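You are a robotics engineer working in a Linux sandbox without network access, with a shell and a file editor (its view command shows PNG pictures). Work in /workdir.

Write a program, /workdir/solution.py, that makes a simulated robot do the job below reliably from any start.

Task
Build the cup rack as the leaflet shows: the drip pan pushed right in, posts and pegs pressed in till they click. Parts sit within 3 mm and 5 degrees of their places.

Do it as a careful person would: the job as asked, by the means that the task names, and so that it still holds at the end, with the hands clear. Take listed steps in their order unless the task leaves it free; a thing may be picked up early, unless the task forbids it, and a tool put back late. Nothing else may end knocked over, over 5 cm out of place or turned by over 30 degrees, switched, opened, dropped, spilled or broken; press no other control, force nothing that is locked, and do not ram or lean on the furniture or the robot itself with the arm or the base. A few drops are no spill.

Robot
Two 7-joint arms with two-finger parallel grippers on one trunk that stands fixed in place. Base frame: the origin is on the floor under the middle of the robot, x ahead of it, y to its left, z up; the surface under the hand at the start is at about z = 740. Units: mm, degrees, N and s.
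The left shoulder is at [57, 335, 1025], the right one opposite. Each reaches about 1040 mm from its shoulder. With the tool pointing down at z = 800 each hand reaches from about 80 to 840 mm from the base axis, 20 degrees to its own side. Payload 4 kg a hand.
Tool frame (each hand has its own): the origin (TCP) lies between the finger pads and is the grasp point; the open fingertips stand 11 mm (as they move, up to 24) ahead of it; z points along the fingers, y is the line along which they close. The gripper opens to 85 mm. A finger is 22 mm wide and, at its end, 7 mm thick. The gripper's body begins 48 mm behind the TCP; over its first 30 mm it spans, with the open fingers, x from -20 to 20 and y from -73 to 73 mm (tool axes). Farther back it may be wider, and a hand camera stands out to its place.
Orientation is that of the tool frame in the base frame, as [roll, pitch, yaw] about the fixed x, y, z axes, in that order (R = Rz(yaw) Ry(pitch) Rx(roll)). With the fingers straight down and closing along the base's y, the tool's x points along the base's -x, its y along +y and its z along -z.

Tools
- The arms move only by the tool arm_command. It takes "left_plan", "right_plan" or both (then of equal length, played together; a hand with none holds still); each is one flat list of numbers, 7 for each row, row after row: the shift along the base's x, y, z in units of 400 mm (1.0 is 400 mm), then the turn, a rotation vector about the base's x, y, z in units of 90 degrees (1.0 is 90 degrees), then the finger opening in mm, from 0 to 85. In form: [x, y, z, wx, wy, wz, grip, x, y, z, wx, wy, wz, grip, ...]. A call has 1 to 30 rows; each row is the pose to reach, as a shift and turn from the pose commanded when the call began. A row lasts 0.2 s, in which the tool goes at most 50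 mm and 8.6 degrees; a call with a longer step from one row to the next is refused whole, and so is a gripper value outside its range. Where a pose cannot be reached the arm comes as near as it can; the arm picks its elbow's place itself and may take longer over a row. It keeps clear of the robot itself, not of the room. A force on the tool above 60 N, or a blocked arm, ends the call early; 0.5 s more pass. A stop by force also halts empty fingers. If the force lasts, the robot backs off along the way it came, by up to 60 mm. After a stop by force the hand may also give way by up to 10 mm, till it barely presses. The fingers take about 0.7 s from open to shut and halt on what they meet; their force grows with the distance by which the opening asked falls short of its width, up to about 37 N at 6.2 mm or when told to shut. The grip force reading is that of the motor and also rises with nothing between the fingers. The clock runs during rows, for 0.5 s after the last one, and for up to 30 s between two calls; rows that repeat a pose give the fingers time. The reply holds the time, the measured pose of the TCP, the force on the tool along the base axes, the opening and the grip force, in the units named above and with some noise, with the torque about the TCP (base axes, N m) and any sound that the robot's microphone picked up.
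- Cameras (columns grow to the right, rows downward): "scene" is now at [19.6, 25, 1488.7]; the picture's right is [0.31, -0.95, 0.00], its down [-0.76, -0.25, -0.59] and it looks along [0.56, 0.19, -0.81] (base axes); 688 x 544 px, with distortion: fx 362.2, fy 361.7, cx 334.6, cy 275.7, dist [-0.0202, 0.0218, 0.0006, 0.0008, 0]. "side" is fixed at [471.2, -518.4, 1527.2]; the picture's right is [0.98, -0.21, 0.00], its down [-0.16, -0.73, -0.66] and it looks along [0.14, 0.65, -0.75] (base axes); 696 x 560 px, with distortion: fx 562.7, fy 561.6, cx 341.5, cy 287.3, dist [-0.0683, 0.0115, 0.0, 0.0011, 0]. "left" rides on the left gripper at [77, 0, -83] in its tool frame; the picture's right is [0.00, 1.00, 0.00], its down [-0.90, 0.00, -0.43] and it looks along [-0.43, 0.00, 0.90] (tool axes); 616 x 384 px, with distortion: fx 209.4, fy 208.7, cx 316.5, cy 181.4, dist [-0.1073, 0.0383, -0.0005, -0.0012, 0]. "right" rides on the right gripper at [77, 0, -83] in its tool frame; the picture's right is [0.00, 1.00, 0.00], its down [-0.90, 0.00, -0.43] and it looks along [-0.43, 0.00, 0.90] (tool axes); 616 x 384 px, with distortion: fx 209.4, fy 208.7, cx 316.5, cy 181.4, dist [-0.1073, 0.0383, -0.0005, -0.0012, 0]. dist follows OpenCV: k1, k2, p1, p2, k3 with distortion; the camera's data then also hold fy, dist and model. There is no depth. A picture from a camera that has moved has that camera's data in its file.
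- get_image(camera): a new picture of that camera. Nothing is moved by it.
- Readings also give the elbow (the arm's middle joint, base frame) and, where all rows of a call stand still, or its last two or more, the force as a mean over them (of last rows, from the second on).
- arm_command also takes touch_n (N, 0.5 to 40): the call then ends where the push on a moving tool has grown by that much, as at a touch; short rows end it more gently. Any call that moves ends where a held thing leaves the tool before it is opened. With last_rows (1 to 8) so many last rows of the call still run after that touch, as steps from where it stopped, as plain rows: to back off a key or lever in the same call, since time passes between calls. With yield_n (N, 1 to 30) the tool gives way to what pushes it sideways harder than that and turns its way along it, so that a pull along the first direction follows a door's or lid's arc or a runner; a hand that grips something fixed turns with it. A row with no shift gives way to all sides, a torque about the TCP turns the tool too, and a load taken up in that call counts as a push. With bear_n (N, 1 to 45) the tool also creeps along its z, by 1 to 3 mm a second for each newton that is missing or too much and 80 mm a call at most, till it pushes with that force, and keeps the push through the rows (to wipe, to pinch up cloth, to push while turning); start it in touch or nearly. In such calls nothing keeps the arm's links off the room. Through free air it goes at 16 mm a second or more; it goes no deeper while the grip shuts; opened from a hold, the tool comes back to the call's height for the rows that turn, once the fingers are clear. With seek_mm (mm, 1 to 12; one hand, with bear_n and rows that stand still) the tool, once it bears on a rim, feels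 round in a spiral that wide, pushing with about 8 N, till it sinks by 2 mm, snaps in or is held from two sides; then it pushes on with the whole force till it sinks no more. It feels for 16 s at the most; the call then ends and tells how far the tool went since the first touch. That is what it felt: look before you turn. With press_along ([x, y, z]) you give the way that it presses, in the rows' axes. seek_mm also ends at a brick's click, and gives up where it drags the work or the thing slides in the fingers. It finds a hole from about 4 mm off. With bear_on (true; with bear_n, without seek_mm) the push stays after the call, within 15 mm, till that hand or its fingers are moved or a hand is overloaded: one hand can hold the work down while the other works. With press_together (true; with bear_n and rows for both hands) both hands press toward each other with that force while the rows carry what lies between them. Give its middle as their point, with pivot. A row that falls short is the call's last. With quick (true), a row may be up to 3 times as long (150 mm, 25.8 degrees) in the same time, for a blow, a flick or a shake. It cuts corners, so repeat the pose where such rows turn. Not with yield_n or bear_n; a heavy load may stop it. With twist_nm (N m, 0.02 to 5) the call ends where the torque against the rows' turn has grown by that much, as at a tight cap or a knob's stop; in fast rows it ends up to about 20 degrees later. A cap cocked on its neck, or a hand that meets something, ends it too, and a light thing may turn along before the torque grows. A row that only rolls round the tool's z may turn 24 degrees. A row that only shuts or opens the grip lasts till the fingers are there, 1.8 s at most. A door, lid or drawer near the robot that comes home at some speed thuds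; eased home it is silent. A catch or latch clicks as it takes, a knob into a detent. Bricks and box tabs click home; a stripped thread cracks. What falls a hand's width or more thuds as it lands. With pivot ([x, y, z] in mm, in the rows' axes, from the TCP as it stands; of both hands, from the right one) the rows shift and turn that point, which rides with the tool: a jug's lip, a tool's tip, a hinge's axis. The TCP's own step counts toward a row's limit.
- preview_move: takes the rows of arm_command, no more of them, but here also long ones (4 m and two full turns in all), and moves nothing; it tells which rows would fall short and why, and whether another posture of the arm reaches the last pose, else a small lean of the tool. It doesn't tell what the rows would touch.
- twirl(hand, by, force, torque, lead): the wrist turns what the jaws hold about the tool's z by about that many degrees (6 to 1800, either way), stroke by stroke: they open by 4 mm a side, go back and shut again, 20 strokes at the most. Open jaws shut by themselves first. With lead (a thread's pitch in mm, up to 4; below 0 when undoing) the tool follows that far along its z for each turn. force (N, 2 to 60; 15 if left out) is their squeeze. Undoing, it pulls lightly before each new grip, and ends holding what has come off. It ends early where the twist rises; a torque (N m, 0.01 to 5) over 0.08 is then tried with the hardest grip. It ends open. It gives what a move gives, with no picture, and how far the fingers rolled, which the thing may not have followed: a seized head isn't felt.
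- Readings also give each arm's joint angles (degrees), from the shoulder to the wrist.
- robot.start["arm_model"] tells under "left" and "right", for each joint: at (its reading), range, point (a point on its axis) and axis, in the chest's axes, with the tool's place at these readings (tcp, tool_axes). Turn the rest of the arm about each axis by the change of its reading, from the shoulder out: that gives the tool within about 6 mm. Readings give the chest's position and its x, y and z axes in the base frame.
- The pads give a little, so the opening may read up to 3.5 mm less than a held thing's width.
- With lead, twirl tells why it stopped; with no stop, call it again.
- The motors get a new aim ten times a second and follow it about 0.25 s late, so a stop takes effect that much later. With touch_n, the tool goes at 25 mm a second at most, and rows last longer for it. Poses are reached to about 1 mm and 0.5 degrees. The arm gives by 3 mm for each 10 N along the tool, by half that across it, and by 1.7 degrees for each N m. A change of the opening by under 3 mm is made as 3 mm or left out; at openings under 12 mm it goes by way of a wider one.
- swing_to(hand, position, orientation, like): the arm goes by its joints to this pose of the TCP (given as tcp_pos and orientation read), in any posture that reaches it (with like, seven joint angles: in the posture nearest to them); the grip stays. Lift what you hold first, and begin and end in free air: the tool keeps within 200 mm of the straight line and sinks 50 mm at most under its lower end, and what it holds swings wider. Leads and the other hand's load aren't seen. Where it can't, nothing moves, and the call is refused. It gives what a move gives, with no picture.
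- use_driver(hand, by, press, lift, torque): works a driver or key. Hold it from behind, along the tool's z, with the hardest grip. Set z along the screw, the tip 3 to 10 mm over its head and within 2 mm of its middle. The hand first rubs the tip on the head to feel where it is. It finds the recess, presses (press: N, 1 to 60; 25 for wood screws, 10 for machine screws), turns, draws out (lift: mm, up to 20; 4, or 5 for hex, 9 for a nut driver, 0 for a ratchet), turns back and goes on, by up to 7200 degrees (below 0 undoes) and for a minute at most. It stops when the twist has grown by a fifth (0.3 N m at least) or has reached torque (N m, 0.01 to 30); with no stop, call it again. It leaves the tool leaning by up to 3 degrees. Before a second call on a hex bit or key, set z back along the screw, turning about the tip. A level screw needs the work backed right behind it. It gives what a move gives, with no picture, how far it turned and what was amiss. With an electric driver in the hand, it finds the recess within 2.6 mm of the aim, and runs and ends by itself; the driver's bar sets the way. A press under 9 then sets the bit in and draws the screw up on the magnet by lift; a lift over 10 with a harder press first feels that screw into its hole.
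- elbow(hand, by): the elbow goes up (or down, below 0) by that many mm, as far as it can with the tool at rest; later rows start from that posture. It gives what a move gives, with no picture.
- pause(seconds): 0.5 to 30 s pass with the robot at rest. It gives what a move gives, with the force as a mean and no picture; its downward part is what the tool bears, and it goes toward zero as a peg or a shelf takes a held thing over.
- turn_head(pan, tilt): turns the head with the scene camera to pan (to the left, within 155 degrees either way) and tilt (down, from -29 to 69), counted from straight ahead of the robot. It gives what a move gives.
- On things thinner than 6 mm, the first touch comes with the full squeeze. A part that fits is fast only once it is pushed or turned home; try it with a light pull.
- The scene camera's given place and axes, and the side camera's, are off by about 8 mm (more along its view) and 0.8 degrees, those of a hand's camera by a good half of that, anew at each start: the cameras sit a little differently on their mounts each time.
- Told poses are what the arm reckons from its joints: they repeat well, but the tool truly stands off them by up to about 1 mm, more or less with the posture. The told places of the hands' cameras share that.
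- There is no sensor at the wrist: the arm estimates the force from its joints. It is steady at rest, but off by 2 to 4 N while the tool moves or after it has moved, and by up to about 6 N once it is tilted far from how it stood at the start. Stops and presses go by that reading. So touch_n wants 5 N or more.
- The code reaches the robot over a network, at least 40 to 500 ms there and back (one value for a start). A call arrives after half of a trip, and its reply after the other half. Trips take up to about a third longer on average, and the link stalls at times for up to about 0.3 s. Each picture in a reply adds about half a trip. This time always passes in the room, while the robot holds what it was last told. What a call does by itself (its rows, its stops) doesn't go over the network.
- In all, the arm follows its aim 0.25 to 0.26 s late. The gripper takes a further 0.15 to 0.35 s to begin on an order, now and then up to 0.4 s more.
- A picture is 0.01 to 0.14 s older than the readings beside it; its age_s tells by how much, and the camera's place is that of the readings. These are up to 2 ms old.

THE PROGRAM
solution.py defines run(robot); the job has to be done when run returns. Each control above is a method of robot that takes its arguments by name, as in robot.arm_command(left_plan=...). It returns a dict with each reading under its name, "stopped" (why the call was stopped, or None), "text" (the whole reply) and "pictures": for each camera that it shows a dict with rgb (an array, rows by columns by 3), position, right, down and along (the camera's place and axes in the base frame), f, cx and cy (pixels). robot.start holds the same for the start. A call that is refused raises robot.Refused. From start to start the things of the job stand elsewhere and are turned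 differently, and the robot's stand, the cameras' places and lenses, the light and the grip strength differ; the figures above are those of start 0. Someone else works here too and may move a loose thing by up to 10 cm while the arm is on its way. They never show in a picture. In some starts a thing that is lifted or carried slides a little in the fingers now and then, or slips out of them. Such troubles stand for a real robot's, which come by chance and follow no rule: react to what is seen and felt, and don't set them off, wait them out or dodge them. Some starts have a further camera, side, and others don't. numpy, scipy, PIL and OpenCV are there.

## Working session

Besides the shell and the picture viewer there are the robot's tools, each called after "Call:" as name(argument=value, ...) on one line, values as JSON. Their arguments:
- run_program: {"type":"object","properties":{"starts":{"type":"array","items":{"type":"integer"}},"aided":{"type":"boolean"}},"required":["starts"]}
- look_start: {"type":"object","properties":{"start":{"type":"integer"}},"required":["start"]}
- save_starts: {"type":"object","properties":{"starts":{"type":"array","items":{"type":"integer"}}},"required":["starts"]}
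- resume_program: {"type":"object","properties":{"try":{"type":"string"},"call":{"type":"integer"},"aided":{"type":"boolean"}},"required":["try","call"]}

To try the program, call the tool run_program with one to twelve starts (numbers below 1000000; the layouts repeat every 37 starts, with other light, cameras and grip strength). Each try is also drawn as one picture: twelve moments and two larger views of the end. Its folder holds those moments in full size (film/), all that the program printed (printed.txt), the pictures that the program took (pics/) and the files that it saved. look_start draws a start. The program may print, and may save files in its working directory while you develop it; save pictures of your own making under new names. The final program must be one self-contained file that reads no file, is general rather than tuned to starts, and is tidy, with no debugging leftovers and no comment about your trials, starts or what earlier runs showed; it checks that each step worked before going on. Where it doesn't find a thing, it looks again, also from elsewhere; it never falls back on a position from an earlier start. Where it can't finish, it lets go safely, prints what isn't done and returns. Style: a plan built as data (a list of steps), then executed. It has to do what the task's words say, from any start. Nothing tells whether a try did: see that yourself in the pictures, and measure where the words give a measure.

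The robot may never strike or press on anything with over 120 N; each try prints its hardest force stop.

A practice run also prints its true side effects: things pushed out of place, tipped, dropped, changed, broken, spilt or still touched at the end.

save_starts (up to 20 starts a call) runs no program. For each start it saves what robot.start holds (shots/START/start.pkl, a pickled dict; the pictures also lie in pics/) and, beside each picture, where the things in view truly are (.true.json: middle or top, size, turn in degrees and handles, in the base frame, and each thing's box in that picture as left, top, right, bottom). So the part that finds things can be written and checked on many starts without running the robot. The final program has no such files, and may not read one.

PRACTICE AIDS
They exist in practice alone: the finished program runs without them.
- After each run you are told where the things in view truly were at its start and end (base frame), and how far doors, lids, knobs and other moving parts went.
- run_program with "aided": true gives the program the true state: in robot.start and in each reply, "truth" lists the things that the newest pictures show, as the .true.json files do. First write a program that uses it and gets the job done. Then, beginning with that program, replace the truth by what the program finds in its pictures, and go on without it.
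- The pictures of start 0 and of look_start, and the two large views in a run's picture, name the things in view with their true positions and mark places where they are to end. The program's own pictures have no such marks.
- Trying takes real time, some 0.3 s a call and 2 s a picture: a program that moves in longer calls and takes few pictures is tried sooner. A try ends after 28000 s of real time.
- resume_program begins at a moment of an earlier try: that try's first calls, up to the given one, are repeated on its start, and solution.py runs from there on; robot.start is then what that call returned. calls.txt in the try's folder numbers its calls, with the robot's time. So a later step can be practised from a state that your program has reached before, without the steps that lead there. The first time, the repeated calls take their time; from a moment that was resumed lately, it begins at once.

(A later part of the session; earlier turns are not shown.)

```bash
cd /workdir && cat src/e_parts.py src/h_routes.py
```

```text
# ----------------------------------------------------------------------------
# The parts of the kit, each in its own frame: upright, its foot at z = 0
# ----------------------------------------------------------------------------

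TABLE = 740.0
CORNERS = [(108, 58), (-108, 58), (108, -58), (-108, -58)]
SOCKETS = [60, 0, -60]


def both(low, high):
    """A range and its mirror image."""
    return (low, high), (-high, -low)


def base_pieces():
    return ([rod(12, (0, 56), x, y, bore=7.5) for x, y in CORNERS]
            + [box(x, (-57.8, 57.8), (0, 51)) for x in both(96, 98.6)]
            + [box((-98.6, 98.6), (55.1, 57.8), (0, 51)), box((-98.6, 98.6), (-57.8, -55.1), (23.5, 51)),
               box((-96, 96), (-55.1, 55.1), (23.5, 26)), box((-95.7, 95.7), (-70, 57.8), (0, 2))])


def pan_pieces():
    return ([box(x, (-49.4, 69), (0, 14)) for x in both(84.3, 86.4)]
            + [box((-86.4, 86.4), y, (0, 14)) for y in ((-49.4, -47.3), (66.9, 69))]
            + [box((-86.4, 86.4), (-49.4, 69), (0, 2)), box((-19.5, 19.5), (-69, -65), (0, 30)),
               box((-19.5, 19.5), (-65, -49.4), (0, 3.7))])


def comb_pieces():
    fin = [(-44, 1), (44, 1), (33.7, 39), (27, 46), (-27, 46), (-33.7, 39)]
    return ([box((-94.5, 94.5), y, (0, 3)) for y in both(44.3, 53.5)]
            + [prism(fin, 0, 34 * k - 1.9, 34 * k + 1.9) for k in range(-2, 3)])


def holder_pieces():
    return ([box(x, (-43, 43), (0, 80)) for x in ((-19.4, -17.3), (24.6, 26.7))]
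            + [box((-19.4, 26.7), y, (0, 80)) for y in both(40.9, 43)]
            + [box(x, y, (2, 78)) for x in ((-17.3, -13.3), (20.6, 24.6)) for y in both(2.5, 4.5)]
            + [box((-19.4, 26.7), (-43, 43), (0, 2)), box((-27, -19.4), (-37.5, 37.5), (48, 50.4)),
               box((-27, -25), (-37.5, 37.5), (30, 50.4))])


def divider_pieces():
    return [box((-19.4, 19.4), (-1.5, 1.5), (0, 90))]


def post_pieces(x=0, y=0, z=0):
    return [rod(7, (z, z + 20), x, y), rod(9.5, (z + 20, z + 104.5), x, y), rod(6, (z + 104.5, z + 143), x, y)]


def tier_pieces():
    return ([rod(11.7, (0, 24), x, y, bore=6.7) for x, y in CORNERS]
            + [box(x, (-57.6, 57.6), (0, 24)) for x in both(95.6, 98.4)]
            + [box((-98.4, 98.4), y, (0, 24)) for y in both(55, 57.6)]
            + [box((-95.6, 95.6), (-55, 55), (0, 3))] + [rod(10, (3, 20), x, 0, bore=5.3) for x in SOCKETS])


def peg_pieces():
    return [rod(5, (0, 12)), rod(9, (12, 15)), rod(6.5, (15, 64))]


def bar_pieces():
    return ([rod(11.5, (0, 23), 0, y) for y in (58, -58)] + [box((-5.8, 5.8), (-63.8, 63.8), (23, 34))])


POST_HOLES = [(x, 22) for x in (-90, -30, 30, 90)]
PEG_HOLES = [(x, -24) for x in SOCKETS]


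def post_block_pieces():
    return [box((-108, 108), (-42, 42), (0, 24))] + [rod(5.3, (23.9, 24.1), x, y) for x, y in PEG_HOLES]


def divider_block_pieces():
    return [box((-30, 30), y, (0, 24)) for y in both(2, 20)]


class Grip:
    """A way to hold a part: the tool's pose in the part's frame.

    The pads close along `closing` (degrees round z) on `point`, where the part is `width` thick,
    and reach `sink` below it. The tool leans by `lean` about the closing line.
    """

    def __init__(self, point, closing, width, sink, lean=0, cost=0.0, room=16):
        a = np.radians(lean)
        behind_tip = (sink - 11 * abs(np.sin(a))) / np.cos(a)
        self.pose = (at(*point, closing - 90) @ pose(turn=(0, lean, 0)) @ DOWN
                     @ at(z=behind_tip - tip_reach(width)))
        self.width, self.opening, self.cost = width, min(FULL_OPENING, width + room), cost


def grips(point, closing, width, sink, leans=(0, 16, -16, 32, -32), **options):
    """The same hold with the hand either way round, at several leans."""
    return [Grip(point, closing + half, width, sink, lean, **options) for half in (0, 180) for lean in leans]


def peg_grips():
    """Holds on a standing peg, and on one that lies with its x axis up, at a slant that lets it be stood up."""
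    standing = [g for a in (0, 90) for g in grips((0, 0, 50), a, 13, 12, leans=(0,))]
    lying = [Grip((0, 0, 0), closing, 13, 6, lean) for closing, lean in ((90, 0), (270, 0), (270, 30), (270, 44), (270, 56))]
    for grip in lying:
        grip.pose = at(z=46) @ inv(LYING) @ grip.pose
    return standing + lying


class Kind:
    """What is known of a part beforehand.

    rests: how it may lie on the table. twins: turns that leave it the same.
    mixups: other poses that look much the same in a picture.
    """

    def __init__(self, name, pieces, colour=None, grips=(), rests=(np.eye(4),), twins=(0,), mixups=(), marks=None,
                 relay_rests=None):
        self.name, self.model, self.colour = name, Model(pieces), colour
        self.relay_rests = rests[:1] if relay_rests is None else relay_rests
        self.rests, self.twins, self.mixups = rests, [at(yaw=a) for a in twins], mixups
        self.marks, self.all_grips = Model(marks) if marks else self.model, grips

    def grips(self):
        return [g for g in self.all_grips if hand_model(g.opening).clearance(apply(inv(g.pose), self.model.skin)) > 1.5]

    def templates(self):
        return [Template(self.marks, rest, self.colour, 360 if len(self.twins) != 2 else 180) for rest in self.rests]


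def half_turn(x=0, y=0):
    return at(x, y, 0, 180) @ at(-x, -y)


GREY, GREEN, WOOD, GREY_SPOT = range(4)
LYING = pose(turn=(0, -90, 0))
ALL_ROUND = range(0, 360, 30)

BASE = Kind("base", base_pieces(), GREY, mixups=[half_turn()],
            grips=[g for y in (56.5, -56.5) for g in grips((0, y, 40), 90, 2.7, 11, (0, 16, -16))])
PAN = Kind("drip pan", pan_pieces(), GREY, mixups=[half_turn(0, 9.8)],
           grips=grips((0, -67, 23), 90, 4, 7, room=12) + grips((0, -67, 21), 0, 39, 12, cost=3)
           + [g for x in (85.3, -85.3) for g in grips((x, 5, 9), 0, 2.1, 5, cost=5)]
           + [g for x, y in ((0, 68), (48, -48.3), (-48, -48.3)) for g in grips((x, y, 9), 90, 2.1, 5, cost=5)])
COMB = Kind("saucer comb", comb_pieces(), GREEN, twins=(0, 180), mixups=[at(34), at(-34)],
            grips=[g for k in range(-2, 3) for g in grips((34 * k, 0, 32), 0, 3.8, 14, cost=3 * abs(k))]
            + grips((0, 0, 36), 90, 72, 9, cost=10))
HOLDER = Kind("chopstick holder", holder_pieces(), GREY, mixups=[half_turn(3.65)],
              grips=grips((3.65, 0, 68), 0, 46.1, 12)
              + [g for y in (42, -42) for g in grips((3.65, y, 70), 90, 2.1, 10, (0, 16, -16, 28, -28), cost=2)])
DIVIDER = Kind("divider", divider_pieces(), GREEN, rests=[at(z=4)], relay_rests=[], twins=(0, 180),
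               grips=grips((0, 0, 82), 90, 3, 8, room=14))
POST = Kind("post", post_pieces(), twins=ALL_ROUND, relay_rests=[],
            grips=[g for a in (0, 45, 90, 135) for g in grips((0, 0, 124), a, 12, 17, (0, 16, -16))])
TIER = Kind("upper tier", tier_pieces(), GREY, twins=(0, 180),
            grips=[g for a in (0, 90) for g in grips((0, 0, 13), a, 20, 8, (0, 16, -16))])
PEG = Kind("peg", peg_pieces(), GREEN, twins=ALL_ROUND, grips=peg_grips(),
           rests=[pose((0, 0, 8), (0, -93, 0)) @ at(z=-32), at(z=10)], mixups=[pose((0, 0, 64), (180, 0, 0))])
BAR = Kind("carrying bar", bar_pieces(), GREY, twins=(0, 180), grips=grips((0, 0, 28), 0, 11.6, 11))
POST_BLOCK = Kind("post block", post_block_pieces(), GREY_SPOT, mixups=[half_turn(0, 22), at(60), at(-60)],
                  marks=[rod(r, (z - 3, z + 1), x, y) for x, y in POST_HOLES for r, z in ((8, 108), (5, 146))])
DIVIDER_BLOCK = Kind("divider block", divider_block_pieces())

HOLDER_SEAT = at(119.5, 0, 5)
PAN_SEAT, PAN_WAY = at(0, -13.9, 4), (0, -130, 0)

# ----------------------------------------------------------------------------
# Choosing a hand, a grip and a way for each part, and a site for the rack
# ----------------------------------------------------------------------------

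HOVER = 60.0            # how far above a grip the hand stops to look
NO_WAY = 1000.0         # the cost of what cannot be done
RELAY = 30.0            # the cost of setting a part down to take it anew


def lean_of(tool):
    return np.degrees(np.arccos(np.clip(-tool[..., 2, 2], -1, 1)))


def reach_costs(arm, tools):
    """How awkward it is for the arm to stand at each of the tool poses, and above it."""
    costs = np.full(len(tools), NO_WAY)
    wrists = tools[:, :3, 3] - arm.hand_length * tools[:, :3, 2]
    maybe = np.linalg.norm(wrists - arm.pivots[1], axis=1) < arm.length
    if maybe.any():
        ease = arm.postures(np.vstack([tools[maybe], shifted(tools[maybe], (0, 0, HOVER))]))[1]
        ease, lean = ease.reshape(2, -1).min(axis=0), lean_of(tools[maybe])
        costs[maybe] = np.where(ease < 0, NO_WAY, np.maximum(0, 22 - ease) ** 2 / 25 + (lean / 22) ** 2.7)
    return costs


def room_cost(tool, opening, cloud):
    """How tight it is for the hand at this pose."""
    hand = hand_model(opening)
    if apply(tool, hand.corners)[:, 2].min() < TABLE + 0.5:
        return NO_WAY
    points = apply(inv(tool), cloud)
    by_tips = points[:, 2] > -20
    room = min(2 * hand.clearance(points[by_tips]), hand.clearance(points[~by_tips]))
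    return NO_WAY if room < 5 else max(0, 18 - room) ** 2 / 4


def hold_costs(arms, grips, poses, cloud):
    """The cost of holding a part at each pose: rows by pose, columns by arm and grip."""
    tools = np.array([T @ grip.pose for T in poses for grip in grips])
    costs = np.array([reach_costs(arm, tools) for arm in arms]).reshape(len(arms), len(poses), len(grips))
    for i, T in enumerate(poses):
        near = cloud[np.linalg.norm(cloud[:, :2] - T[:2, 3], axis=1) < 380]
        for k in np.flatnonzero(costs[:, i].min(axis=0) < NO_WAY):
            costs[:, i, k] += grips[k].cost + room_cost(T @ grips[k].pose, grips[k].opening, near)
    return np.hstack(costs)


def room_map(bench, skip):
    """For each cell, how far it is from any thing, and how far from the table's edges."""
    return [cv2.distanceTransform(np.pad(free, 1).astype(np.uint8), cv2.DIST_L2, 5)[1:-1, 1:-1] * CELL
            for free in (bench.heights(skip) == 0, bench.top)]


def plan_points(model, T=np.eye(4)):
    """Points all over the ground plan of a model."""
    points = apply(T, model.skin) * [1, 1, 0]
    return points[np.unique((points / 10).round(), axis=0, return_index=True)[1]]


def least(field, points, places):
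    """The lowest value of a map under a set of points, for each of many poses of the set."""
    return field[cell_of(points @ places[:, :3, :3].transpose(0, 2, 1) + places[:, None, :3, 3])].min(axis=1)


def places_on_table(step, yaw_step):
    return np.array([at(x, y, TABLE, yaw) for yaw in range(0, 360, yaw_step)
                     for x in range(260, 720, step) for y in range(-260, 560, step)])


def rest_places(bench, thing):
    """Free places within reach of both hands where a part can be set down, turned every way."""
    free, inside = room_map(bench, [thing])
    places, chosen = places_on_table(30, 30), []
    for rest in thing.kind.relay_rests:
        points = plan_points(thing.kind.model, rest)
        room = np.minimum(least(free, points, places), least(inside, points, places) - 15)
        worth = np.minimum(room, 70) - np.linalg.norm(places[:, :2, 3] - [430, 0], axis=1) / 8
        for same_yaw in np.split(np.arange(len(places)), 12):
            picked = []
            for k in same_yaw[np.argsort(-worth[same_yaw])]:
                if room[k] > 14 and len(picked) < 3 and all(gap(places[k], P)[0] > 110 for P in picked):
                    picked.append(places[k])
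            chosen += [P @ rest for P in picked]
    return chosen


Leg = collections.namedtuple("Leg", "cost thing arm grip goal place")


def plan_leg(bench, arms, thing, goals, relay=True):
    """The first leg of the easiest way to bring a part to one of the goals.

    A goal is a list of poses that the part passes through. The leg ends at a goal (its number),
    or at a place where the part is set down to be taken by another grip or hand.
    """
    grips, cloud = thing.kind.grips, bench.cloud([thing])
    take = hold_costs(arms, grips, [thing.pose], cloud)[0] + [thing.failures[arm, g] for arm in arms for g in grips]
    finish = hold_costs(arms, grips, [T for goal in goals for T in goal], cloud)
    finish = finish.reshape(len(goals), -1, len(take)).max(axis=1)
    onward, places = finish, []
    if relay and (take + finish).min() > RELAY:
        places = rest_places(bench, thing)
    if places:
        rest = hold_costs(arms, grips, places, cloud)
        for _ in range(2):
            onward = np.vstack([finish, rest + RELAY + (rest + onward.min(axis=0)).min(axis=1, keepdims=True)])
    end, hold = np.unravel_index((take + onward).argmin(), onward.shape)
    arm, grip = arms[hold // len(grips)], grips[hold % len(grips)]
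    if end < len(goals):
        return Leg((take + onward).min(), thing, arm, grip, end, None)
    return Leg((take + onward).min(), thing, arm, grip, None, places[end - len(goals)])


def rack_sites(bench, arms, count=6):
    """The best places for the base as (cost, pose): free, with room for the pan, and within reach."""
    base = bench.all(BASE)[0]
    places = np.vstack([places_on_table(20, 10), base.pose[None]])
    free, inside = room_map(bench, bench.group(base))
    body = np.vstack([plan_points(BASE.model), plan_points(HOLDER.model, HOLDER_SEAT)])
    lane = plan_points(PAN.model, pose(PAN_WAY) @ PAN_SEAT)
    tab = (pose(PAN_WAY) @ PAN_SEAT @ at(y=-67))[None, :3, 3]

    def reach(arm, points):
        distance = np.linalg.norm(points @ places[:, :2, :3].transpose(0, 2, 1) + places[:, None, :2, 3]
                                  - arm.pivots[1, :2], axis=2)
        return (np.maximum(0, np.maximum(distance - 640, 300 - distance)).max(axis=1) / 20) ** 2

    cost = np.where(least(inside, body[::3], places) < 25, NO_WAY, 0)
    for points, wanted in ((body, 30), (lane, 24)):
        room = least(free, points, places)
        cost += np.where(room < 10, NO_WAY, np.maximum(0, wanted - room) ** 2 / 20)
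    cost += np.maximum(0, 260 - (places @ np.r_[tab[0], 1])[:, 0]) ** 2 / 200
    corners = np.c_[CORNERS, [0] * 4]
    for kind, points in ((PAN, tab), (HOLDER, HOLDER_SEAT[None, :3, 3]), (POST, corners), (TIER, np.zeros((1, 3)))):
        for thing in bench.all(kind)[:1]:
            nearest = min(arms, key=lambda arm: norm(thing.pose[:2, 3] - arm.pivots[1, :2]))
            cost += reach(nearest, points)
    cost[:-1] += 6
    best = []
    for k in np.argsort(cost)[:400]:
        if cost[k] < NO_WAY and len(best) < count and all(np.dot(gap(places[k], P), (1, 2)) > 50 for _, P in best):
            best.append((cost[k], places[k]))
    return best
```

```bash
cd /workdir && cat src/i_work.py src/j_plan.py
```

```text
# ----------------------------------------------------------------------------
# Looking, fetching and fitting
# ----------------------------------------------------------------------------

# Where the left hand looks down from (x, y, yaw); the right one mirrors it.
SURVEY = [(380, 230, 0), (620, 280, 0), (660, 250, 90), (600, 540, 90), (690, 300, 180), (600, 560, 270),
          (580, 220, 270)]
SURVEY_HEIGHT = 1010.0
PARKED = (330, 620, 1080)


class Setback(Exception):
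    """Something did not go as it should; the step may be tried again."""


class Worker:
    def __init__(self, robot):
        self.robot = robot
        self.arms = [Arm(robot, name) for name in ("left", "right")]
        self.bench = Bench()
        self.dropped = False

    # Looking

    def survey(self):
        """Both hands look the table over, and everything on it is found anew."""
        views = []
        for arm in self.arms:
            self.rise(arm, SURVEY_HEIGHT)
            arm.grip = FULL_OPENING
        for x, y, yaw in SURVEY:
            goals = {arm: at(x, arm.side * y, SURVEY_HEIGHT, arm.side * yaw) @ DOWN for arm in self.arms}
            follow({arm: between(arm.tool, goal, arm.spin_to(goal)) for arm, goal in goals.items()})
            views += [arm.look() for arm in self.arms]
        if not self.bench.things:
            self.calibrate(views)
        self.bench.update(views)

    def calibrate(self, views):
        for arm in self.arms:
            arm.wood = wood_chroma([view for view in views if view.arm is arm])
        rough, space = Bench(), colour_space(views, 12)
        rough.top = table_top(space)
        rough.take_stock(views, space, KIT[:5], rough=True)
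        if rough.things:
            calibrate(views, solids(rough.things))

    def in_sight(self, arm, thing, tool):
        """How much of a thing's edges the hand's camera would see from this pose."""
        view, others = arm.preview(tool), self.bench.near(thing.pose[:3, 3], [thing, arm.load]) + arm.carried(tool)
        points = apply(thing.pose, view.edge_points(thing.kind.model, thing.pose, others)[0])
        return np.minimum(1, 200 / np.linalg.norm(points - view.eye, axis=1)).sum()

    def vantage(self, arm, thing, tool):
        """A free pose near this one from which the hand's camera sees the thing well."""
        lift = self.lifter(arm)
        poses = [shifted(tool, (r * np.cos(a), r * np.sin(a), 25 + r / 3))
                 for r, ways in ((0, 1), (80, 6), (160, 8)) for a in np.linspace(0, 2 * np.pi, ways, False)]
        poses = np.array(poses[:1] + [shifted(T, (0, 0, lift(T))) for T in poses[1:]])
        worth = np.array([self.in_sight(arm, thing, T) for T in poses]) * (reach_costs(arm, poses) < NO_WAY)
        note("vantage", worth)
        return poses[0] if worth[0] > min(150, 0.6 * worth.max()) else poses[worth.argmax()]

    def locate(self, thing, view):
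        """Corrects the place of a thing's group on the table from a new picture."""
        group = self.bench.group(thing)
        members = solids([thing] + [t for t in group if t is not thing])
        others = self.bench.near(thing.pose[:3, 3], group + [view.arm.load]) + view.arm.carried(view.tool)
        fit = fit_resting(thing.kind, members, [view], others, mixups=False)
        note("locate", thing.kind.name, fit.score, fit.change)
        if fit.score < 0.4:
            raise Setback(f"the {thing.kind.name} is not where it was")
        before = thing.pose
        self.bench.shift(thing.root, fit.motion)
        if thing.host:
            fit = self.bench.refit(thing, [view], (0.3, 0.3), view.arm.carried(view.tool))
            note("  own", fit.score, fit.change)
            self.bench.shift(thing, fit.motion)
        return gap(before, thing.pose)[0]

    def check_load(self, arm, view):
        """Measures how the part sits in the fingers."""
        thing = arm.load
        fit, slid = (Fit(arm.carried(view.tool), [view], view.tool, spread)
                     for spread in ([0.1, 0.1, 0.02, 0.1, 1, 0.1], [3, 0.3, 3, 0.5, 3, 0.5]))
        note("hold", thing.kind.name, fit.score, fit.change, slid.score, slid.change, arm.opening)
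        if slid.score > fit.score + 0.1:
            fit = slid
        if fit.score < 0.35:
            raise Setback(f"the {thing.kind.name} is not in the fingers as it should be")
        arm.hold = inv(view.tool) @ fit.pose
        thing.pose = fit.pose

    # Moving

    def rise(self, arm, height):
        if arm.tool[2, 3] < height - 5:
            arm.move(shifted(arm.tool, (0, 0, height - arm.tool[2, 3])))

    def lifter(self, arm):
        """A function that tells how much higher than a pose the hand must be to pass over everything."""
        body = [(hand_model(arm.opening), np.eye(4))] + arm.carried(np.eye(4))
        points = np.vstack([apply(T, model.skin[::2]) for model, T in body])
        heights = TABLE + 25 + cv2.dilate(self.bench.heights([arm.load]), np.ones((9, 9)))
        return lambda tool: max(0, (heights[cell_of(apply(tool, points))] - apply(tool, points)[:, 2]).max())

    def travel(self, arm, goal):
        """Goes to goal over everything that stands in between."""
        poses = [arm.tool] + between(arm.tool, goal, arm.spin_to(goal), 40)
        lifts = list(map(self.lifter(arm), poses))
        lifts = np.array([max(lifts[max(0, k - 1):k + 2]) for k in range(len(lifts))])
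        steps = np.arange(len(lifts))
        lifts = (lifts - 25 * np.abs(steps[:, None] - steps)).max(axis=1)
        way = [shifted(T, (0, 0, lift)) for T, lift in zip(poses, lifts)]
        arm.move(way[0], *way, way[-1], goal)
        note("travel", arm.name, goal[:3, 3], lifts.max(), gap(arm.tool, goal), arm.joints)
        self.expect_load(arm)
        if max(gap(arm.tool, goal)) > 4:
            high = shifted(goal, (0, 0, lifts.max() + 50))
            arm.move(shifted(arm.tool, (0, 0, 50)))
            if not ((arm.swing(high) or arm.swing(way[-1])) and arm.move(goal)):
                raise Setback(f"the {arm.name} hand does not get to its place")

    def expect_load(self, arm):
        if arm.load and arm.reply["stopped"] and "left the" in arm.reply["stopped"]:
            self.dropped = True
            note("DROP", arm.load.kind.name, (arm.tool @ arm.hold)[:3, 3], self.origin[0][:3, 3])
            raise Setback(f"the {arm.load.kind.name} has slipped out of the fingers")

    def make_way(self, arm):
        """Takes the other hand aside."""
        for other in self.arms:
            x, y, z = PARKED
            goal = at(x, other.side * y, z, other.side * 90) @ DOWN
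            if other is not arm and gap(other.tool, goal)[0] > 20:
                self.travel(other, goal)

    def lower(self, arm, goal, touch=8):
        """Goes the last bit gently. Tells how far short of goal it touched."""
        arm.move(goal, step=5, touch_n=touch)
        note("lower", goal[:3, 3] - arm.tool[:3, 3], arm.force)
        self.expect_load(arm)
        return gap(arm.tool, goal)[0]

    # Handling

    def pick(self, arm, thing, grip):
        arm.grip = grip.opening
        for _ in range(3):
            self.travel(arm, shifted(thing.pose @ grip.pose, (0, 0, HOVER)))
            if self.locate(thing, arm.look()) < 6:
                break
        goal = thing.pose @ grip.pose
        arm.move(shifted(goal, (0, 0, 35)))
        if self.lower(arm, goal) > 3:
            raise Setback(f"something is in the way at the {thing.kind.name}")
        arm.set_grip(0)
        note("grip", arm.opening, arm.force, arm.reply[arm.name + "_finger_force"])
        self.origin = thing.pose, thing.host
        arm.load, arm.hold, thing.host = thing, inv(grip.pose), None
        arm.move(shifted(arm.tool, (0, 0, 36)), step=12)
        self.expect_load(arm)
        self.check_load(arm, arm.look())

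    def let_go(self, arm, opening):
        thing, arm.load = arm.load, None
        thing.pose = arm.tool @ arm.hold
        arm.set_grip(opening)
        arm.move(shifted(arm.tool, (0, 0, HOVER)), step=15)

    def set_down(self, arm, grip, place):
        thing = arm.load
        self.travel(arm, shifted(place @ inv(arm.hold), (0, 0, 30)))
        self.check_load(arm, arm.look())
        self.lower(arm, shifted(place @ inv(arm.hold), (0, 0, -1.5)), 5)
        self.let_go(arm, grip.opening)
        thing.pose = place
        self.locate(thing, arm.look())

    def fit_in(self, arm, grip, step, host, seat):
        thing = arm.load

        def tool_at(share):
            """The tool's pose with the part at this share of its way out from the seat."""
            return host.pose @ pose(share * np.array(step.way)) @ seat @ inv(arm.hold)

        self.travel(arm, self.vantage(arm, host, tool_at(1)))
        view = arm.look()
        self.check_load(arm, view)
        self.locate(host, view)
        if gap(arm.tool, tool_at(1))[0] > 40:
            self.travel(arm, shifted(tool_at(1), (0, 0, 25)))
        for _ in range(3):
            self.lower(arm, tool_at(1))
            view = arm.look()
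            self.check_load(arm, view)
            if self.in_sight(arm, host, view.tool) > 100:
                self.locate(host, view)
            arm.move(tool_at(1))
            inward = -host.pose[:3, :3] @ unit(step.way)
            if self.lower(arm, tool_at(0)) > 6:
                arm.follow([arm.tool] * 3, bear_n=max(8, step.press), seek_mm=4, press_along=inward.tolist())
            elif step.press:
                arm.follow([arm.tool] * 8, bear_n=step.press, press_along=inward.tolist())
            short = (tool_at(0) - arm.tool)[:3, 3] @ inward
            note("press", short, tool_at(0)[:3, 3] - arm.tool[:3, 3], arm.force, arm.reply.get("heard"))
            if short < 4:
                break
            arm.move(shifted(arm.tool, -inward * (norm(step.way) - short)), step=10)
        else:
            raise Setback(f"the {thing.kind.name} does not go in")
        self.let_go(arm, grip.opening)
        thing.pose, thing.host = host.pose @ seat, host
        fit = self.bench.refit(thing, [arm.look()], (1, 1))
        note("seated", fit.score, fit.change)
        thing.pose = fit.pose if thing.kind is HOLDER else thing.pose
        thing.done = True

    def recover(self):
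        """Empties the hands and looks the table over."""
        for arm in self.arms:
            if arm.load:
                thing = arm.load
                if not self.dropped:
                    place = self.origin[0] @ inv(arm.hold)
                    self.travel(arm, shifted(place, (0, 0, 36)))
                    self.lower(arm, place, 5)
                self.let_go(arm, min(FULL_OPENING, arm.opening + 16))
                thing.pose, thing.host = self.origin
        self.dropped = False
        self.survey()

    # Steps

    def plan(self, step):
        """The easiest next leg for a step, with the host and the seats that it may lead to."""
        things = [thing for thing in self.bench.all(step.kind) if not thing.done]
        if not things:
            raise Setback(f"no {step.kind.name} is to be seen")
        host = self.bench.all(step.host)[0]
        seats = [step.seat @ twin for twin in step.kind.twins]
        goals = [[host.pose @ pose(step.way) @ seat, host.pose @ seat] for seat in seats]
        legs = [plan_leg(self.bench, self.arms, thing, goals, relay=False) for thing in things]
        if min(leg.cost for leg in legs) > RELAY:
            legs = [plan_leg(self.bench, self.arms, thing, goals) for thing in things]
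        return min(legs, key=lambda leg: leg.cost), host, seats

    def place_base(self):
        base = self.bench.all(BASE)[0]
        sites = rack_sites(self.bench, self.arms)
        legs = [(cost, site, plan_leg(self.bench, self.arms, base, [[site]], relay=False)) for cost, site in sites]
        _, site, leg = min(legs, key=lambda entry: entry[0] + entry[2].cost)
        note("site", site[:2, 3], yaw_of(site), leg.cost, leg.arm.name)
        if gap(site, base.pose)[0] > 0.1:
            self.make_way(leg.arm)
            self.pick(leg.arm, base, leg.grip)
            self.set_down(leg.arm, leg.grip, site)
        base.done = True

    def do(self, step):
        if step.host is None:
            return self.place_base()
        for _ in range(4):
            leg, host, seats = self.plan(step)
            note("leg", step.kind.name, leg.cost, leg.arm.name, leg.grip.pose[:3, 3], lean_of(leg.thing.pose @ leg.grip.pose), leg.goal)
            if leg.cost >= NO_WAY:
                break
            self.make_way(leg.arm)
            self.pick(leg.arm, leg.thing, leg.grip)
            if leg.place is None:
                return self.fit_in(leg.arm, leg.grip, step, host, seats[leg.goal])
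            self.set_down(leg.arm, leg.grip, leg.place)
        raise Setback(f"there is no way to bring the {step.kind.name} to its place")

# ----------------------------------------------------------------------------
# The plan, in the leaflet's order
# ----------------------------------------------------------------------------

# seat: the part's pose in its host. way: from the seat to where it enters. press: newtons.
Step = collections.namedtuple("Step", "kind host seat way press")

PLAN = [
    Step(BASE, None, None, None, 0),
    Step(PAN, BASE, PAN_SEAT, PAN_WAY, 6),
    Step(COMB, BASE, at(0, 0, 28), (0, 0, 33), 0),
    Step(HOLDER, BASE, HOLDER_SEAT, (0, 0, 27), 0),
    Step(DIVIDER, HOLDER, at(3.65, 0, 2), (0, 0, 84), 0),
    *[Step(POST, BASE, at(x, y, 36), (0, 0, 26), 30) for x, y in CORNERS],
    Step(TIER, BASE, at(0, 0, 140.5), (0, 0, 45), 10),
    *[Step(PEG, TIER, at(x, 0, 8), (0, 0, 18), 25) for x in SOCKETS],
    *[Step(BAR, TIER, at(x, 0, 24), (0, 0, 21), 15) for x in (108, -108)],
]


def run(robot):
    worker = Worker(robot)
    worker.survey()
    for step in PLAN:
        for _ in range(3):
            try:
                worker.do(step)
                break
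            except Setback as setback:
                note("SETBACK", setback)
                worker.recover()
        else:
            print(f"Not done: {step.kind.name}")
            return
```

```bash
cd /workdir && cat src/c_vision.py src/f_search.py
```

```text
# ----------------------------------------------------------------------------
# Pictures, and fitting models to their edges
# ----------------------------------------------------------------------------


class View:
    """A picture with the pose of its camera, and of the hand that carries the camera."""

    def __init__(self, picture, tool=None, opening=None):
        self.rgb = np.ascontiguousarray(picture["rgb"][:, :, :3])
        self.size = np.array(self.rgb.shape[1::-1])
        self.focal = np.array([picture["f"], picture.get("fy", picture["f"])], float)
        self.centre = np.array([picture["cx"], picture["cy"]], float)
        self.lens = np.array([[self.focal[0], 0, self.centre[0]], [0, self.focal[1], self.centre[1]], [0, 0, 1]])
        self.dist = np.array(picture.get("dist", np.zeros(5)), float)
        self.told = np.eye(4)
        axes = np.array([picture["right"], picture["down"], picture["along"]], float).T
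        self.told[:3, :3] = Rotation.from_matrix(axes).as_matrix()
        self.told[:3, 3] = picture["position"]
        self.camera = self.told
        self.tool, self.opening = tool, opening
        self.tone = cv2.GaussianBlur(self.rgb.astype(np.float32), (0, 0), 0.5)

    @property
    def eye(self):
        return self.camera[:3, 3]

    def pixels(self, local):
        """Pixel places of points given in the camera's frame."""
        z = np.maximum(local[..., 2], 1.0)
        x, y = local[..., 0] / z, local[..., 1] / z
        k1, k2, p1, p2, k3 = self.dist
        r2 = np.minimum(x * x + y * y, 6.0)
        radial = 1 + r2 * (k1 + r2 * (k2 + r2 * k3))
        u = x * radial + 2 * p1 * x * y + p2 * (r2 + 2 * x * x)
        v = y * radial + 2 * p2 * x * y + p1 * (r2 + 2 * y * y)
        return np.stack([u, v], axis=-1) * self.focal + self.centre

    def project(self, points):
        return self.pixels(apply(inv(self.camera), points))

    def inside(self, uv, border=3):
        return ((uv > border) & (uv < self.size - 1 - border)).all(axis=-1)

    def edge_points(self, model, T, others=()):
        """The model's edge points (own frame) that show in this picture when it is at T."""
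        eye = apply(inv(T), self.eye)
        points, tangents = model.outline(eye)
        local = apply(inv(self.camera) @ T, points)
        keep = (local[:, 2] > 15) & self.inside(self.pixels(local))
        points, tangents = points[keep], tangents[keep]
        blockers = [(model, T, -0.25)] + [(m, U, 0.3) for m, U in others]
        if self.tool is not None:
            blockers.append((fingers_model(self.opening), self.tool, 1.0))
        for blocker, U, margin in blockers:
            keep = ~blocker.hides(apply(inv(U), self.eye), apply(inv(U) @ T, points), margin)
            points, tangents = points[keep], tangents[keep]
        return points, tangents

    def edges_near(self, uv, along, reach):
        """Places (pixels across the edge) and strengths of the best edges near each point."""
        across = along[:, ::-1] * [-1, 1]
        steps = np.arange(-reach - 1, reach + 1.01, 0.5)
        profile = 0
        for slide in (-1.0, 0.0, 1.0):
            grid = (uv + slide * along)[:, None] + steps[None, :, None] * across[:, None]
            profile = profile + cv2.remap(self.tone, grid.astype(np.float32), None,
                                          cv2.INTER_CUBIC, borderMode=cv2.BORDER_REPLICATE)
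        slope = (profile[:, 2:] - profile[:, :-2]) / 3
        grey = slope.mean(axis=2)
        g = np.sqrt(grey ** 2 + 3 * ((slope - grey[..., None]) ** 2).sum(axis=2))
        left, mid, right = g[:, :-2], g[:, 1:-1], g[:, 2:]
        level = profile[:, 2:-2].mean(axis=2) / 3 + 25
        peak = np.where((mid > left) & (mid >= right), mid / level, 0)
        place = steps[2:-2] + 0.25 * (left - right) / np.minimum(left - 2 * mid + right, -1e-9)
        best = np.argsort(-peak, axis=1)[:, :4]
        peak, place = np.take_along_axis(peak, best, 1), np.take_along_axis(place, best, 1)
        strength = peak ** 2 / (peak ** 2 + EDGE_CONTRAST ** 2)
        return np.where(peak > 0, place, 0), strength, across


EDGE_CONTRAST = 0.045


class Match:
    """A model's visible edge points in one picture, with the picture's edges near them."""

    def __init__(self, view, model, T, reach, others=()):
        self.view = view
        points, tangents = view.edge_points(model, T, others)
        uv = view.project(apply(T, points))
        step = view.project(apply(T, points + 0.5 * tangents)) - uv
        length = np.linalg.norm(step, axis=1)
        keep = length > 0.04
        self.points, self.uv = points[keep], uv[keep]
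        self.weight = np.minimum(1.0, length[keep] * model.spacing * 0.7)
        self.place, self.strength = np.zeros((2, 0, 4))
        self.across = np.zeros((0, 2))
        if keep.any():
            self.place, self.strength, self.across = view.edges_near(self.uv, unit(step[keep]), reach)

    def offsets(self, in_camera):
        """How far each point has moved across its edge with the model at this pose."""
        return ((self.view.pixels(apply(in_camera, self.points)) - self.uv) * self.across).sum(axis=1)

    def pull(self, offsets, width):
        """Where each point is drawn to, relative to its present place, and how strongly."""
        miss = self.place - offsets[:, None]
        like = self.strength * np.exp(-0.5 * (miss / width) ** 2)
        total = like.sum(axis=1)
        return (like * miss).sum(axis=1) / (total + 1e-9), self.weight * total / (total + 0.15)

    def support(self, offsets, width=0.9):
        miss = self.place - offsets[:, None]
        return (self.strength * np.exp(-0.5 * (miss / width) ** 2)).max(axis=1, initial=0)


def adjust(scene, spread, reaches, others=()):
    """Finds the parameters at which models lie on the pictures' edges.

    scene(x) lists (view, camera pose, model, model pose); spread is what is known of x
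    beforehand (zero mean). Gives x, its covariance and the share of edges that were found.
    """
    spread = np.asarray(spread, float)
    x = np.zeros(len(spread))

    def in_cameras(x):
        return [inv(camera) @ T for _, camera, _, T in scene(x)]

    for reach in reaches:
        matches, shown = [], scene(x)
        for view, camera, model, T in shown:
            view.camera = camera
            fellows = [(m, U) for v, _, m, U in shown if v is view and U is not T]
            matches.append(Match(view, model, T, reach, fellows + list(others)))
        before = np.concatenate([m.offsets(U) for m, U in zip(matches, in_cameras(x))])
        rates = np.array([np.concatenate([m.offsets(U) for m, U in zip(matches, in_cameras(x + 0.05 * e))])
                          - before for e in np.eye(len(x))]).T / 0.05
        cuts = np.cumsum([len(m.points) for m in matches])[:-1]
        change = np.zeros(len(x))
        for width in np.maximum(0.55, reach * np.array([0.6, 0.6, 0.45, 0.45, 0.35, 0.35, 0.3])):
            pulls = [m.pull(o, width) for m, o in zip(matches, np.split(rates @ change, cuts))]
            miss, weight = (np.concatenate(column) for column in zip(*pulls))
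            information = (rates.T * weight) @ rates + np.diag(spread ** -2)
            change += np.linalg.solve(information, rates.T @ (weight * miss) - (x + change) / spread ** 2)
        x += change
    support = np.concatenate([m.support(o) for m, o in zip(matches, np.split(rates @ change, cuts))])
    weight = np.concatenate([m.weight for m in matches])
    return x, np.linalg.inv(information), float(support @ weight / (weight.sum() + 8))


class Fit:
    """Models that move as one, fitted to pictures from a first guess.

    members and others (which may hide them) are lists of (model, pose). spread says how far
    the guess may be off along and about the axes of frame. `motion` leads from it to the fit.
    """

    def __init__(self, members, views, frame, spread, reaches=(5, 3, 2, 2), others=()):
        back = inv(frame)

        def scene(x):
            motion = frame @ pose(x[:3], x[3:]) @ back
            return [(view, view.camera, model, motion @ T) for view in views for model, T in members]

        self.change, covariance, self.score = adjust(scene, spread, reaches, others)
        self.motion = frame @ pose(self.change[:3], self.change[3:]) @ back
        self.pose, self.error = self.motion @ members[0][1], np.sqrt(np.diag(covariance))

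# ----------------------------------------------------------------------------
# Finding things on the table by colour and shape
# ----------------------------------------------------------------------------

CELL, LAYER = 4.0, 8.0
GRID_CORNER, GRID_SIZE = np.array([120.0, -720.0]), (240, 400)


def ramp(value, low, high):
    return np.clip((value - low) / (high - low), 0, 1)


def chroma(view):
    tone = cv2.GaussianBlur(view.tone, (0, 0), 0.6) + 3
    return np.log(tone[..., [0, 2]] / tone[..., 1:2])


def wood_chroma(views):
    """The table's colour as this camera shows it: the commonest warm one."""
    c = np.vstack([chroma(view)[:170:3, ::3].reshape(-1, 2) for view in views])
    c = c[c[:, 0] - c[:, 1] > 0.3]
    mode = np.median(c, axis=0)
    for _ in range(8):
        mode = c[np.linalg.norm(c - mode, axis=1) < 0.1].mean(axis=0)
    return mode


def colour_maps(view):
    """Grey, green and wood in the undistorted picture, times a weight, and that weight."""
    c = chroma(view) - view.arm.wood
    green = ramp(-c.sum(axis=2), 0.25, 0.5)
    grey = ramp(c[..., 1] - c[..., 0], 0.3, 0.5) * (1 - green)
    wood = (1 - green - grey) * (1 - ramp(c[..., 0], 0.15, 0.25))
    maps = cv2.undistort(np.dstack([grey, green, wood, np.ones_like(grey)]).astype(np.float32), view.lens, view.dist)
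    u, v = np.meshgrid(np.arange(2, view.size[0], 4), np.arange(2, view.size[1], 4))
    rays = np.c_[u.ravel(), v.ravel(), np.ones(u.size)] @ np.linalg.inv(view.lens).T
    ends = apply(inv(view.tool) @ view.camera, 300 * rays)
    hand = fingers_model(view.opening).hides(apply(inv(view.tool), view.eye), ends, 3.0)
    weight = ramp(-unit(rays) @ view.camera[2, :3], 0.3, 0.9) * ~hand
    weight = cv2.erode(weight.reshape(u.shape).astype(np.float32), np.ones((3, 3)))
    return maps * cv2.resize(weight, tuple(view.size))[..., None]


def colour_space(views, layers):
    """For each cell over the table, the share of the pictures that show each colour through it."""
    sums = np.zeros((layers, *GRID_SIZE, 4), np.float32)
    for view in views:
        maps, to_camera = colour_maps(view), inv(view.camera)
        for k in range(layers):
            origin = apply(to_camera, [*GRID_CORNER, TABLE + LAYER * k])
            H = view.lens @ np.c_[CELL * to_camera[:3, 1], CELL * to_camera[:3, 0], origin]
            sums[k] += cv2.warpPerspective(maps, H, GRID_SIZE[::-1], flags=cv2.WARP_INVERSE_MAP | cv2.INTER_LINEAR)
    return np.moveaxis(sums[..., :3] / (sums[..., 3:] + 0.05), 3, 0)


def footprint(model, T, margin=0.0):
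    """The cells of the table that lie under a model, or within margin of those."""
    cells = (apply(T, model.corners)[:, :2] - GRID_CORNER) / CELL
    mask = np.ones(GRID_SIZE, np.uint8)
    cv2.fillConvexPoly(mask, cv2.convexHull(cells[:, ::-1].round().astype(np.int32)), 0)
    return cv2.distanceTransform(mask, cv2.DIST_L2, 5) * CELL <= margin


class Template:
    """Points in and round a model that rests on the table: the first show its colour, the others not.

    span: after how many degrees of turn it looks the same.
    """

    def __init__(self, model, rest, colour, span):
        self.rest, self.colour, self.span = rest, colour, span
        corners = apply(rest, model.corners)
        self.radius = np.linalg.norm(corners[:, :2], axis=1).max()
        points = np.random.default_rng(0).uniform(corners.min(axis=0) - 12, corners.max(axis=0) + 12, (40000, 3))
        points[:, 2] = np.maximum(0, (points[:, 2] / LAYER).round()) * LAYER
        depth = model.depth(apply(inv(rest), points))

        def covered(points):
            """From how many of eight sides the model shows at each point."""
            eyes = [np.array([230 * np.cos(a), 230 * np.sin(a), 500]) for a in np.radians(range(0, 360, 45))]
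            return sum(model.hides(apply(inv(rest), eye), apply(inv(rest), eye + (points - eye) * 501
                                                                / (500 - points[:, 2:])), 0.5) for eye in eyes)

        inner, outer = points[depth > -0.5][:600], points[(depth < -5) & (depth > -10)][:1500]
        rim = covered(inner + [3, 3, 0]) + covered(inner - [3, 3, 0]) < 16
        self.inner = np.vstack([inner[rim][:150], inner[-50:]])
        self.outer = outer[covered(outer) <= 5][:200]

    def search(self, space, allowed, count):
        """The best few places as (score, pose), with the model's origin over an allowed cell."""
        pad = int(self.radius / CELL) + 6
        if self.colour == GREY_SPOT:
            own = np.array([cv2.morphologyEx(layer, cv2.MORPH_TOPHAT, np.ones((6, 6))) for layer in space[GREY]])
        else:
            own = space[self.colour] ** 3
        own, bare = (np.pad((100 * share).astype(np.int16), ((0, 0), (pad, pad), (pad, pad)))
                     for share in (own, 1 - (1 - space[WOOD]) ** 3))
        peaks = []
        for yaw in np.linspace(0, self.span, int(np.ceil(self.span / np.clip(500 / self.radius, 4, 12))), False):
            score = allowed.astype(np.float32)
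            for points, shown, power in ((self.inner, own, 1), (self.outer, bare, 1.4)):
                total = np.zeros(GRID_SIZE, np.int16)
                for i, j, k in (apply(at(yaw=yaw), points) / [CELL, CELL, LAYER] + [pad, pad, 0]).round().astype(int):
                    total += shown[k, i:i + GRID_SIZE[0], j:j + GRID_SIZE[1]]
                score *= (total.astype(np.float32) / (100 * len(points))) ** power
            top = (score == cv2.dilate(score, np.ones((7, 7)))) & (score > 0.05)
            peaks += [(float(score[i, j]), *(GRID_CORNER + CELL * np.array([i, j])), yaw) for i, j in np.argwhere(top)]
        best = []
        for peak in sorted(peaks, reverse=True):
            if all(np.hypot(peak[1] - b[1], peak[2] - b[2]) > 16
                   or abs(wrap((peak[3] - b[3]) * 360 / self.span)) * self.span / 360 > 45 for b in best):
                best.append(peak)
                if len(best) == count:
                    break
        return [(score, at(x, y, TABLE, yaw) @ self.rest) for score, x, y, yaw in best]


def table_top(space):
    """The cells that the table covers, whatever stands on them."""
    wood = cv2.morphologyEx((space[WOOD, 0] > 0.7).astype(np.uint8), cv2.MORPH_OPEN, np.ones((5, 5)))
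    _, labels, stats, _ = cv2.connectedComponentsWithStats(wood)
    cells = np.argwhere((labels > 0) & (stats[labels, cv2.CC_STAT_AREA] > 150))
    return cv2.fillConvexPoly(np.zeros(GRID_SIZE, np.uint8), cv2.convexHull(cells[:, ::-1].astype(np.int32)), 1) > 0


def calibrate(views, things):
    """Finds how each hand's camera sits on its mount, from (model, pose) of things on the table."""
    arms = list({view.arm: 0 for view in views})
    pairs = [(view, k) for k, (model, T) in enumerate(things) for view in best_views(views, model, T, 9)]

    def mount_error(x, arm):
        i = 6 * arms.index(arm)
        return arm.mount_error @ pose(x[i:i + 3], x[i + 3:i + 6])

    def scene(x):
        errors = {arm: mount_error(x, arm) for arm in arms}
        poses = [shifted(turned(T, (0, 0, yaw)), (dx, dy, 0))
                 for (_, T), (dx, dy, yaw) in zip(things, x[6 * len(arms):].reshape(-1, 3))]
        return [(view, view.told @ errors[view.arm], things[k][0], poses[k]) for view, k in pairs]

    x, _, score = adjust(scene, [4, 4, 4, 0.5, 0.5, 0.5] * len(arms) + [8, 8, 5] * len(things), (7, 5, 4, 3, 2, 2))
    for arm in arms:
        arm.mount_error = mount_error(x, arm)
    for view in views:
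        view.camera = view.told @ view.arm.mount_error
    return score


def best_views(views, model, T, count):
    """The pictures in which a model shows largest and least hidden."""
    points, worth = apply(T, model.corners[::3]), []
    for view in views:
        local = apply(inv(view.camera), points)
        seen = (local[:, 2] > 15) & view.inside(view.pixels(local))
        seen &= ~fingers_model(view.opening).hides(apply(inv(view.tool), view.eye), apply(inv(view.tool), points))
        worth.append(seen.mean() ** 2 * 350 / np.linalg.norm(local, axis=1).mean())
    return [views[k] for k in np.argsort(worth)[::-1][:count] if worth[k] > 0.2]
```

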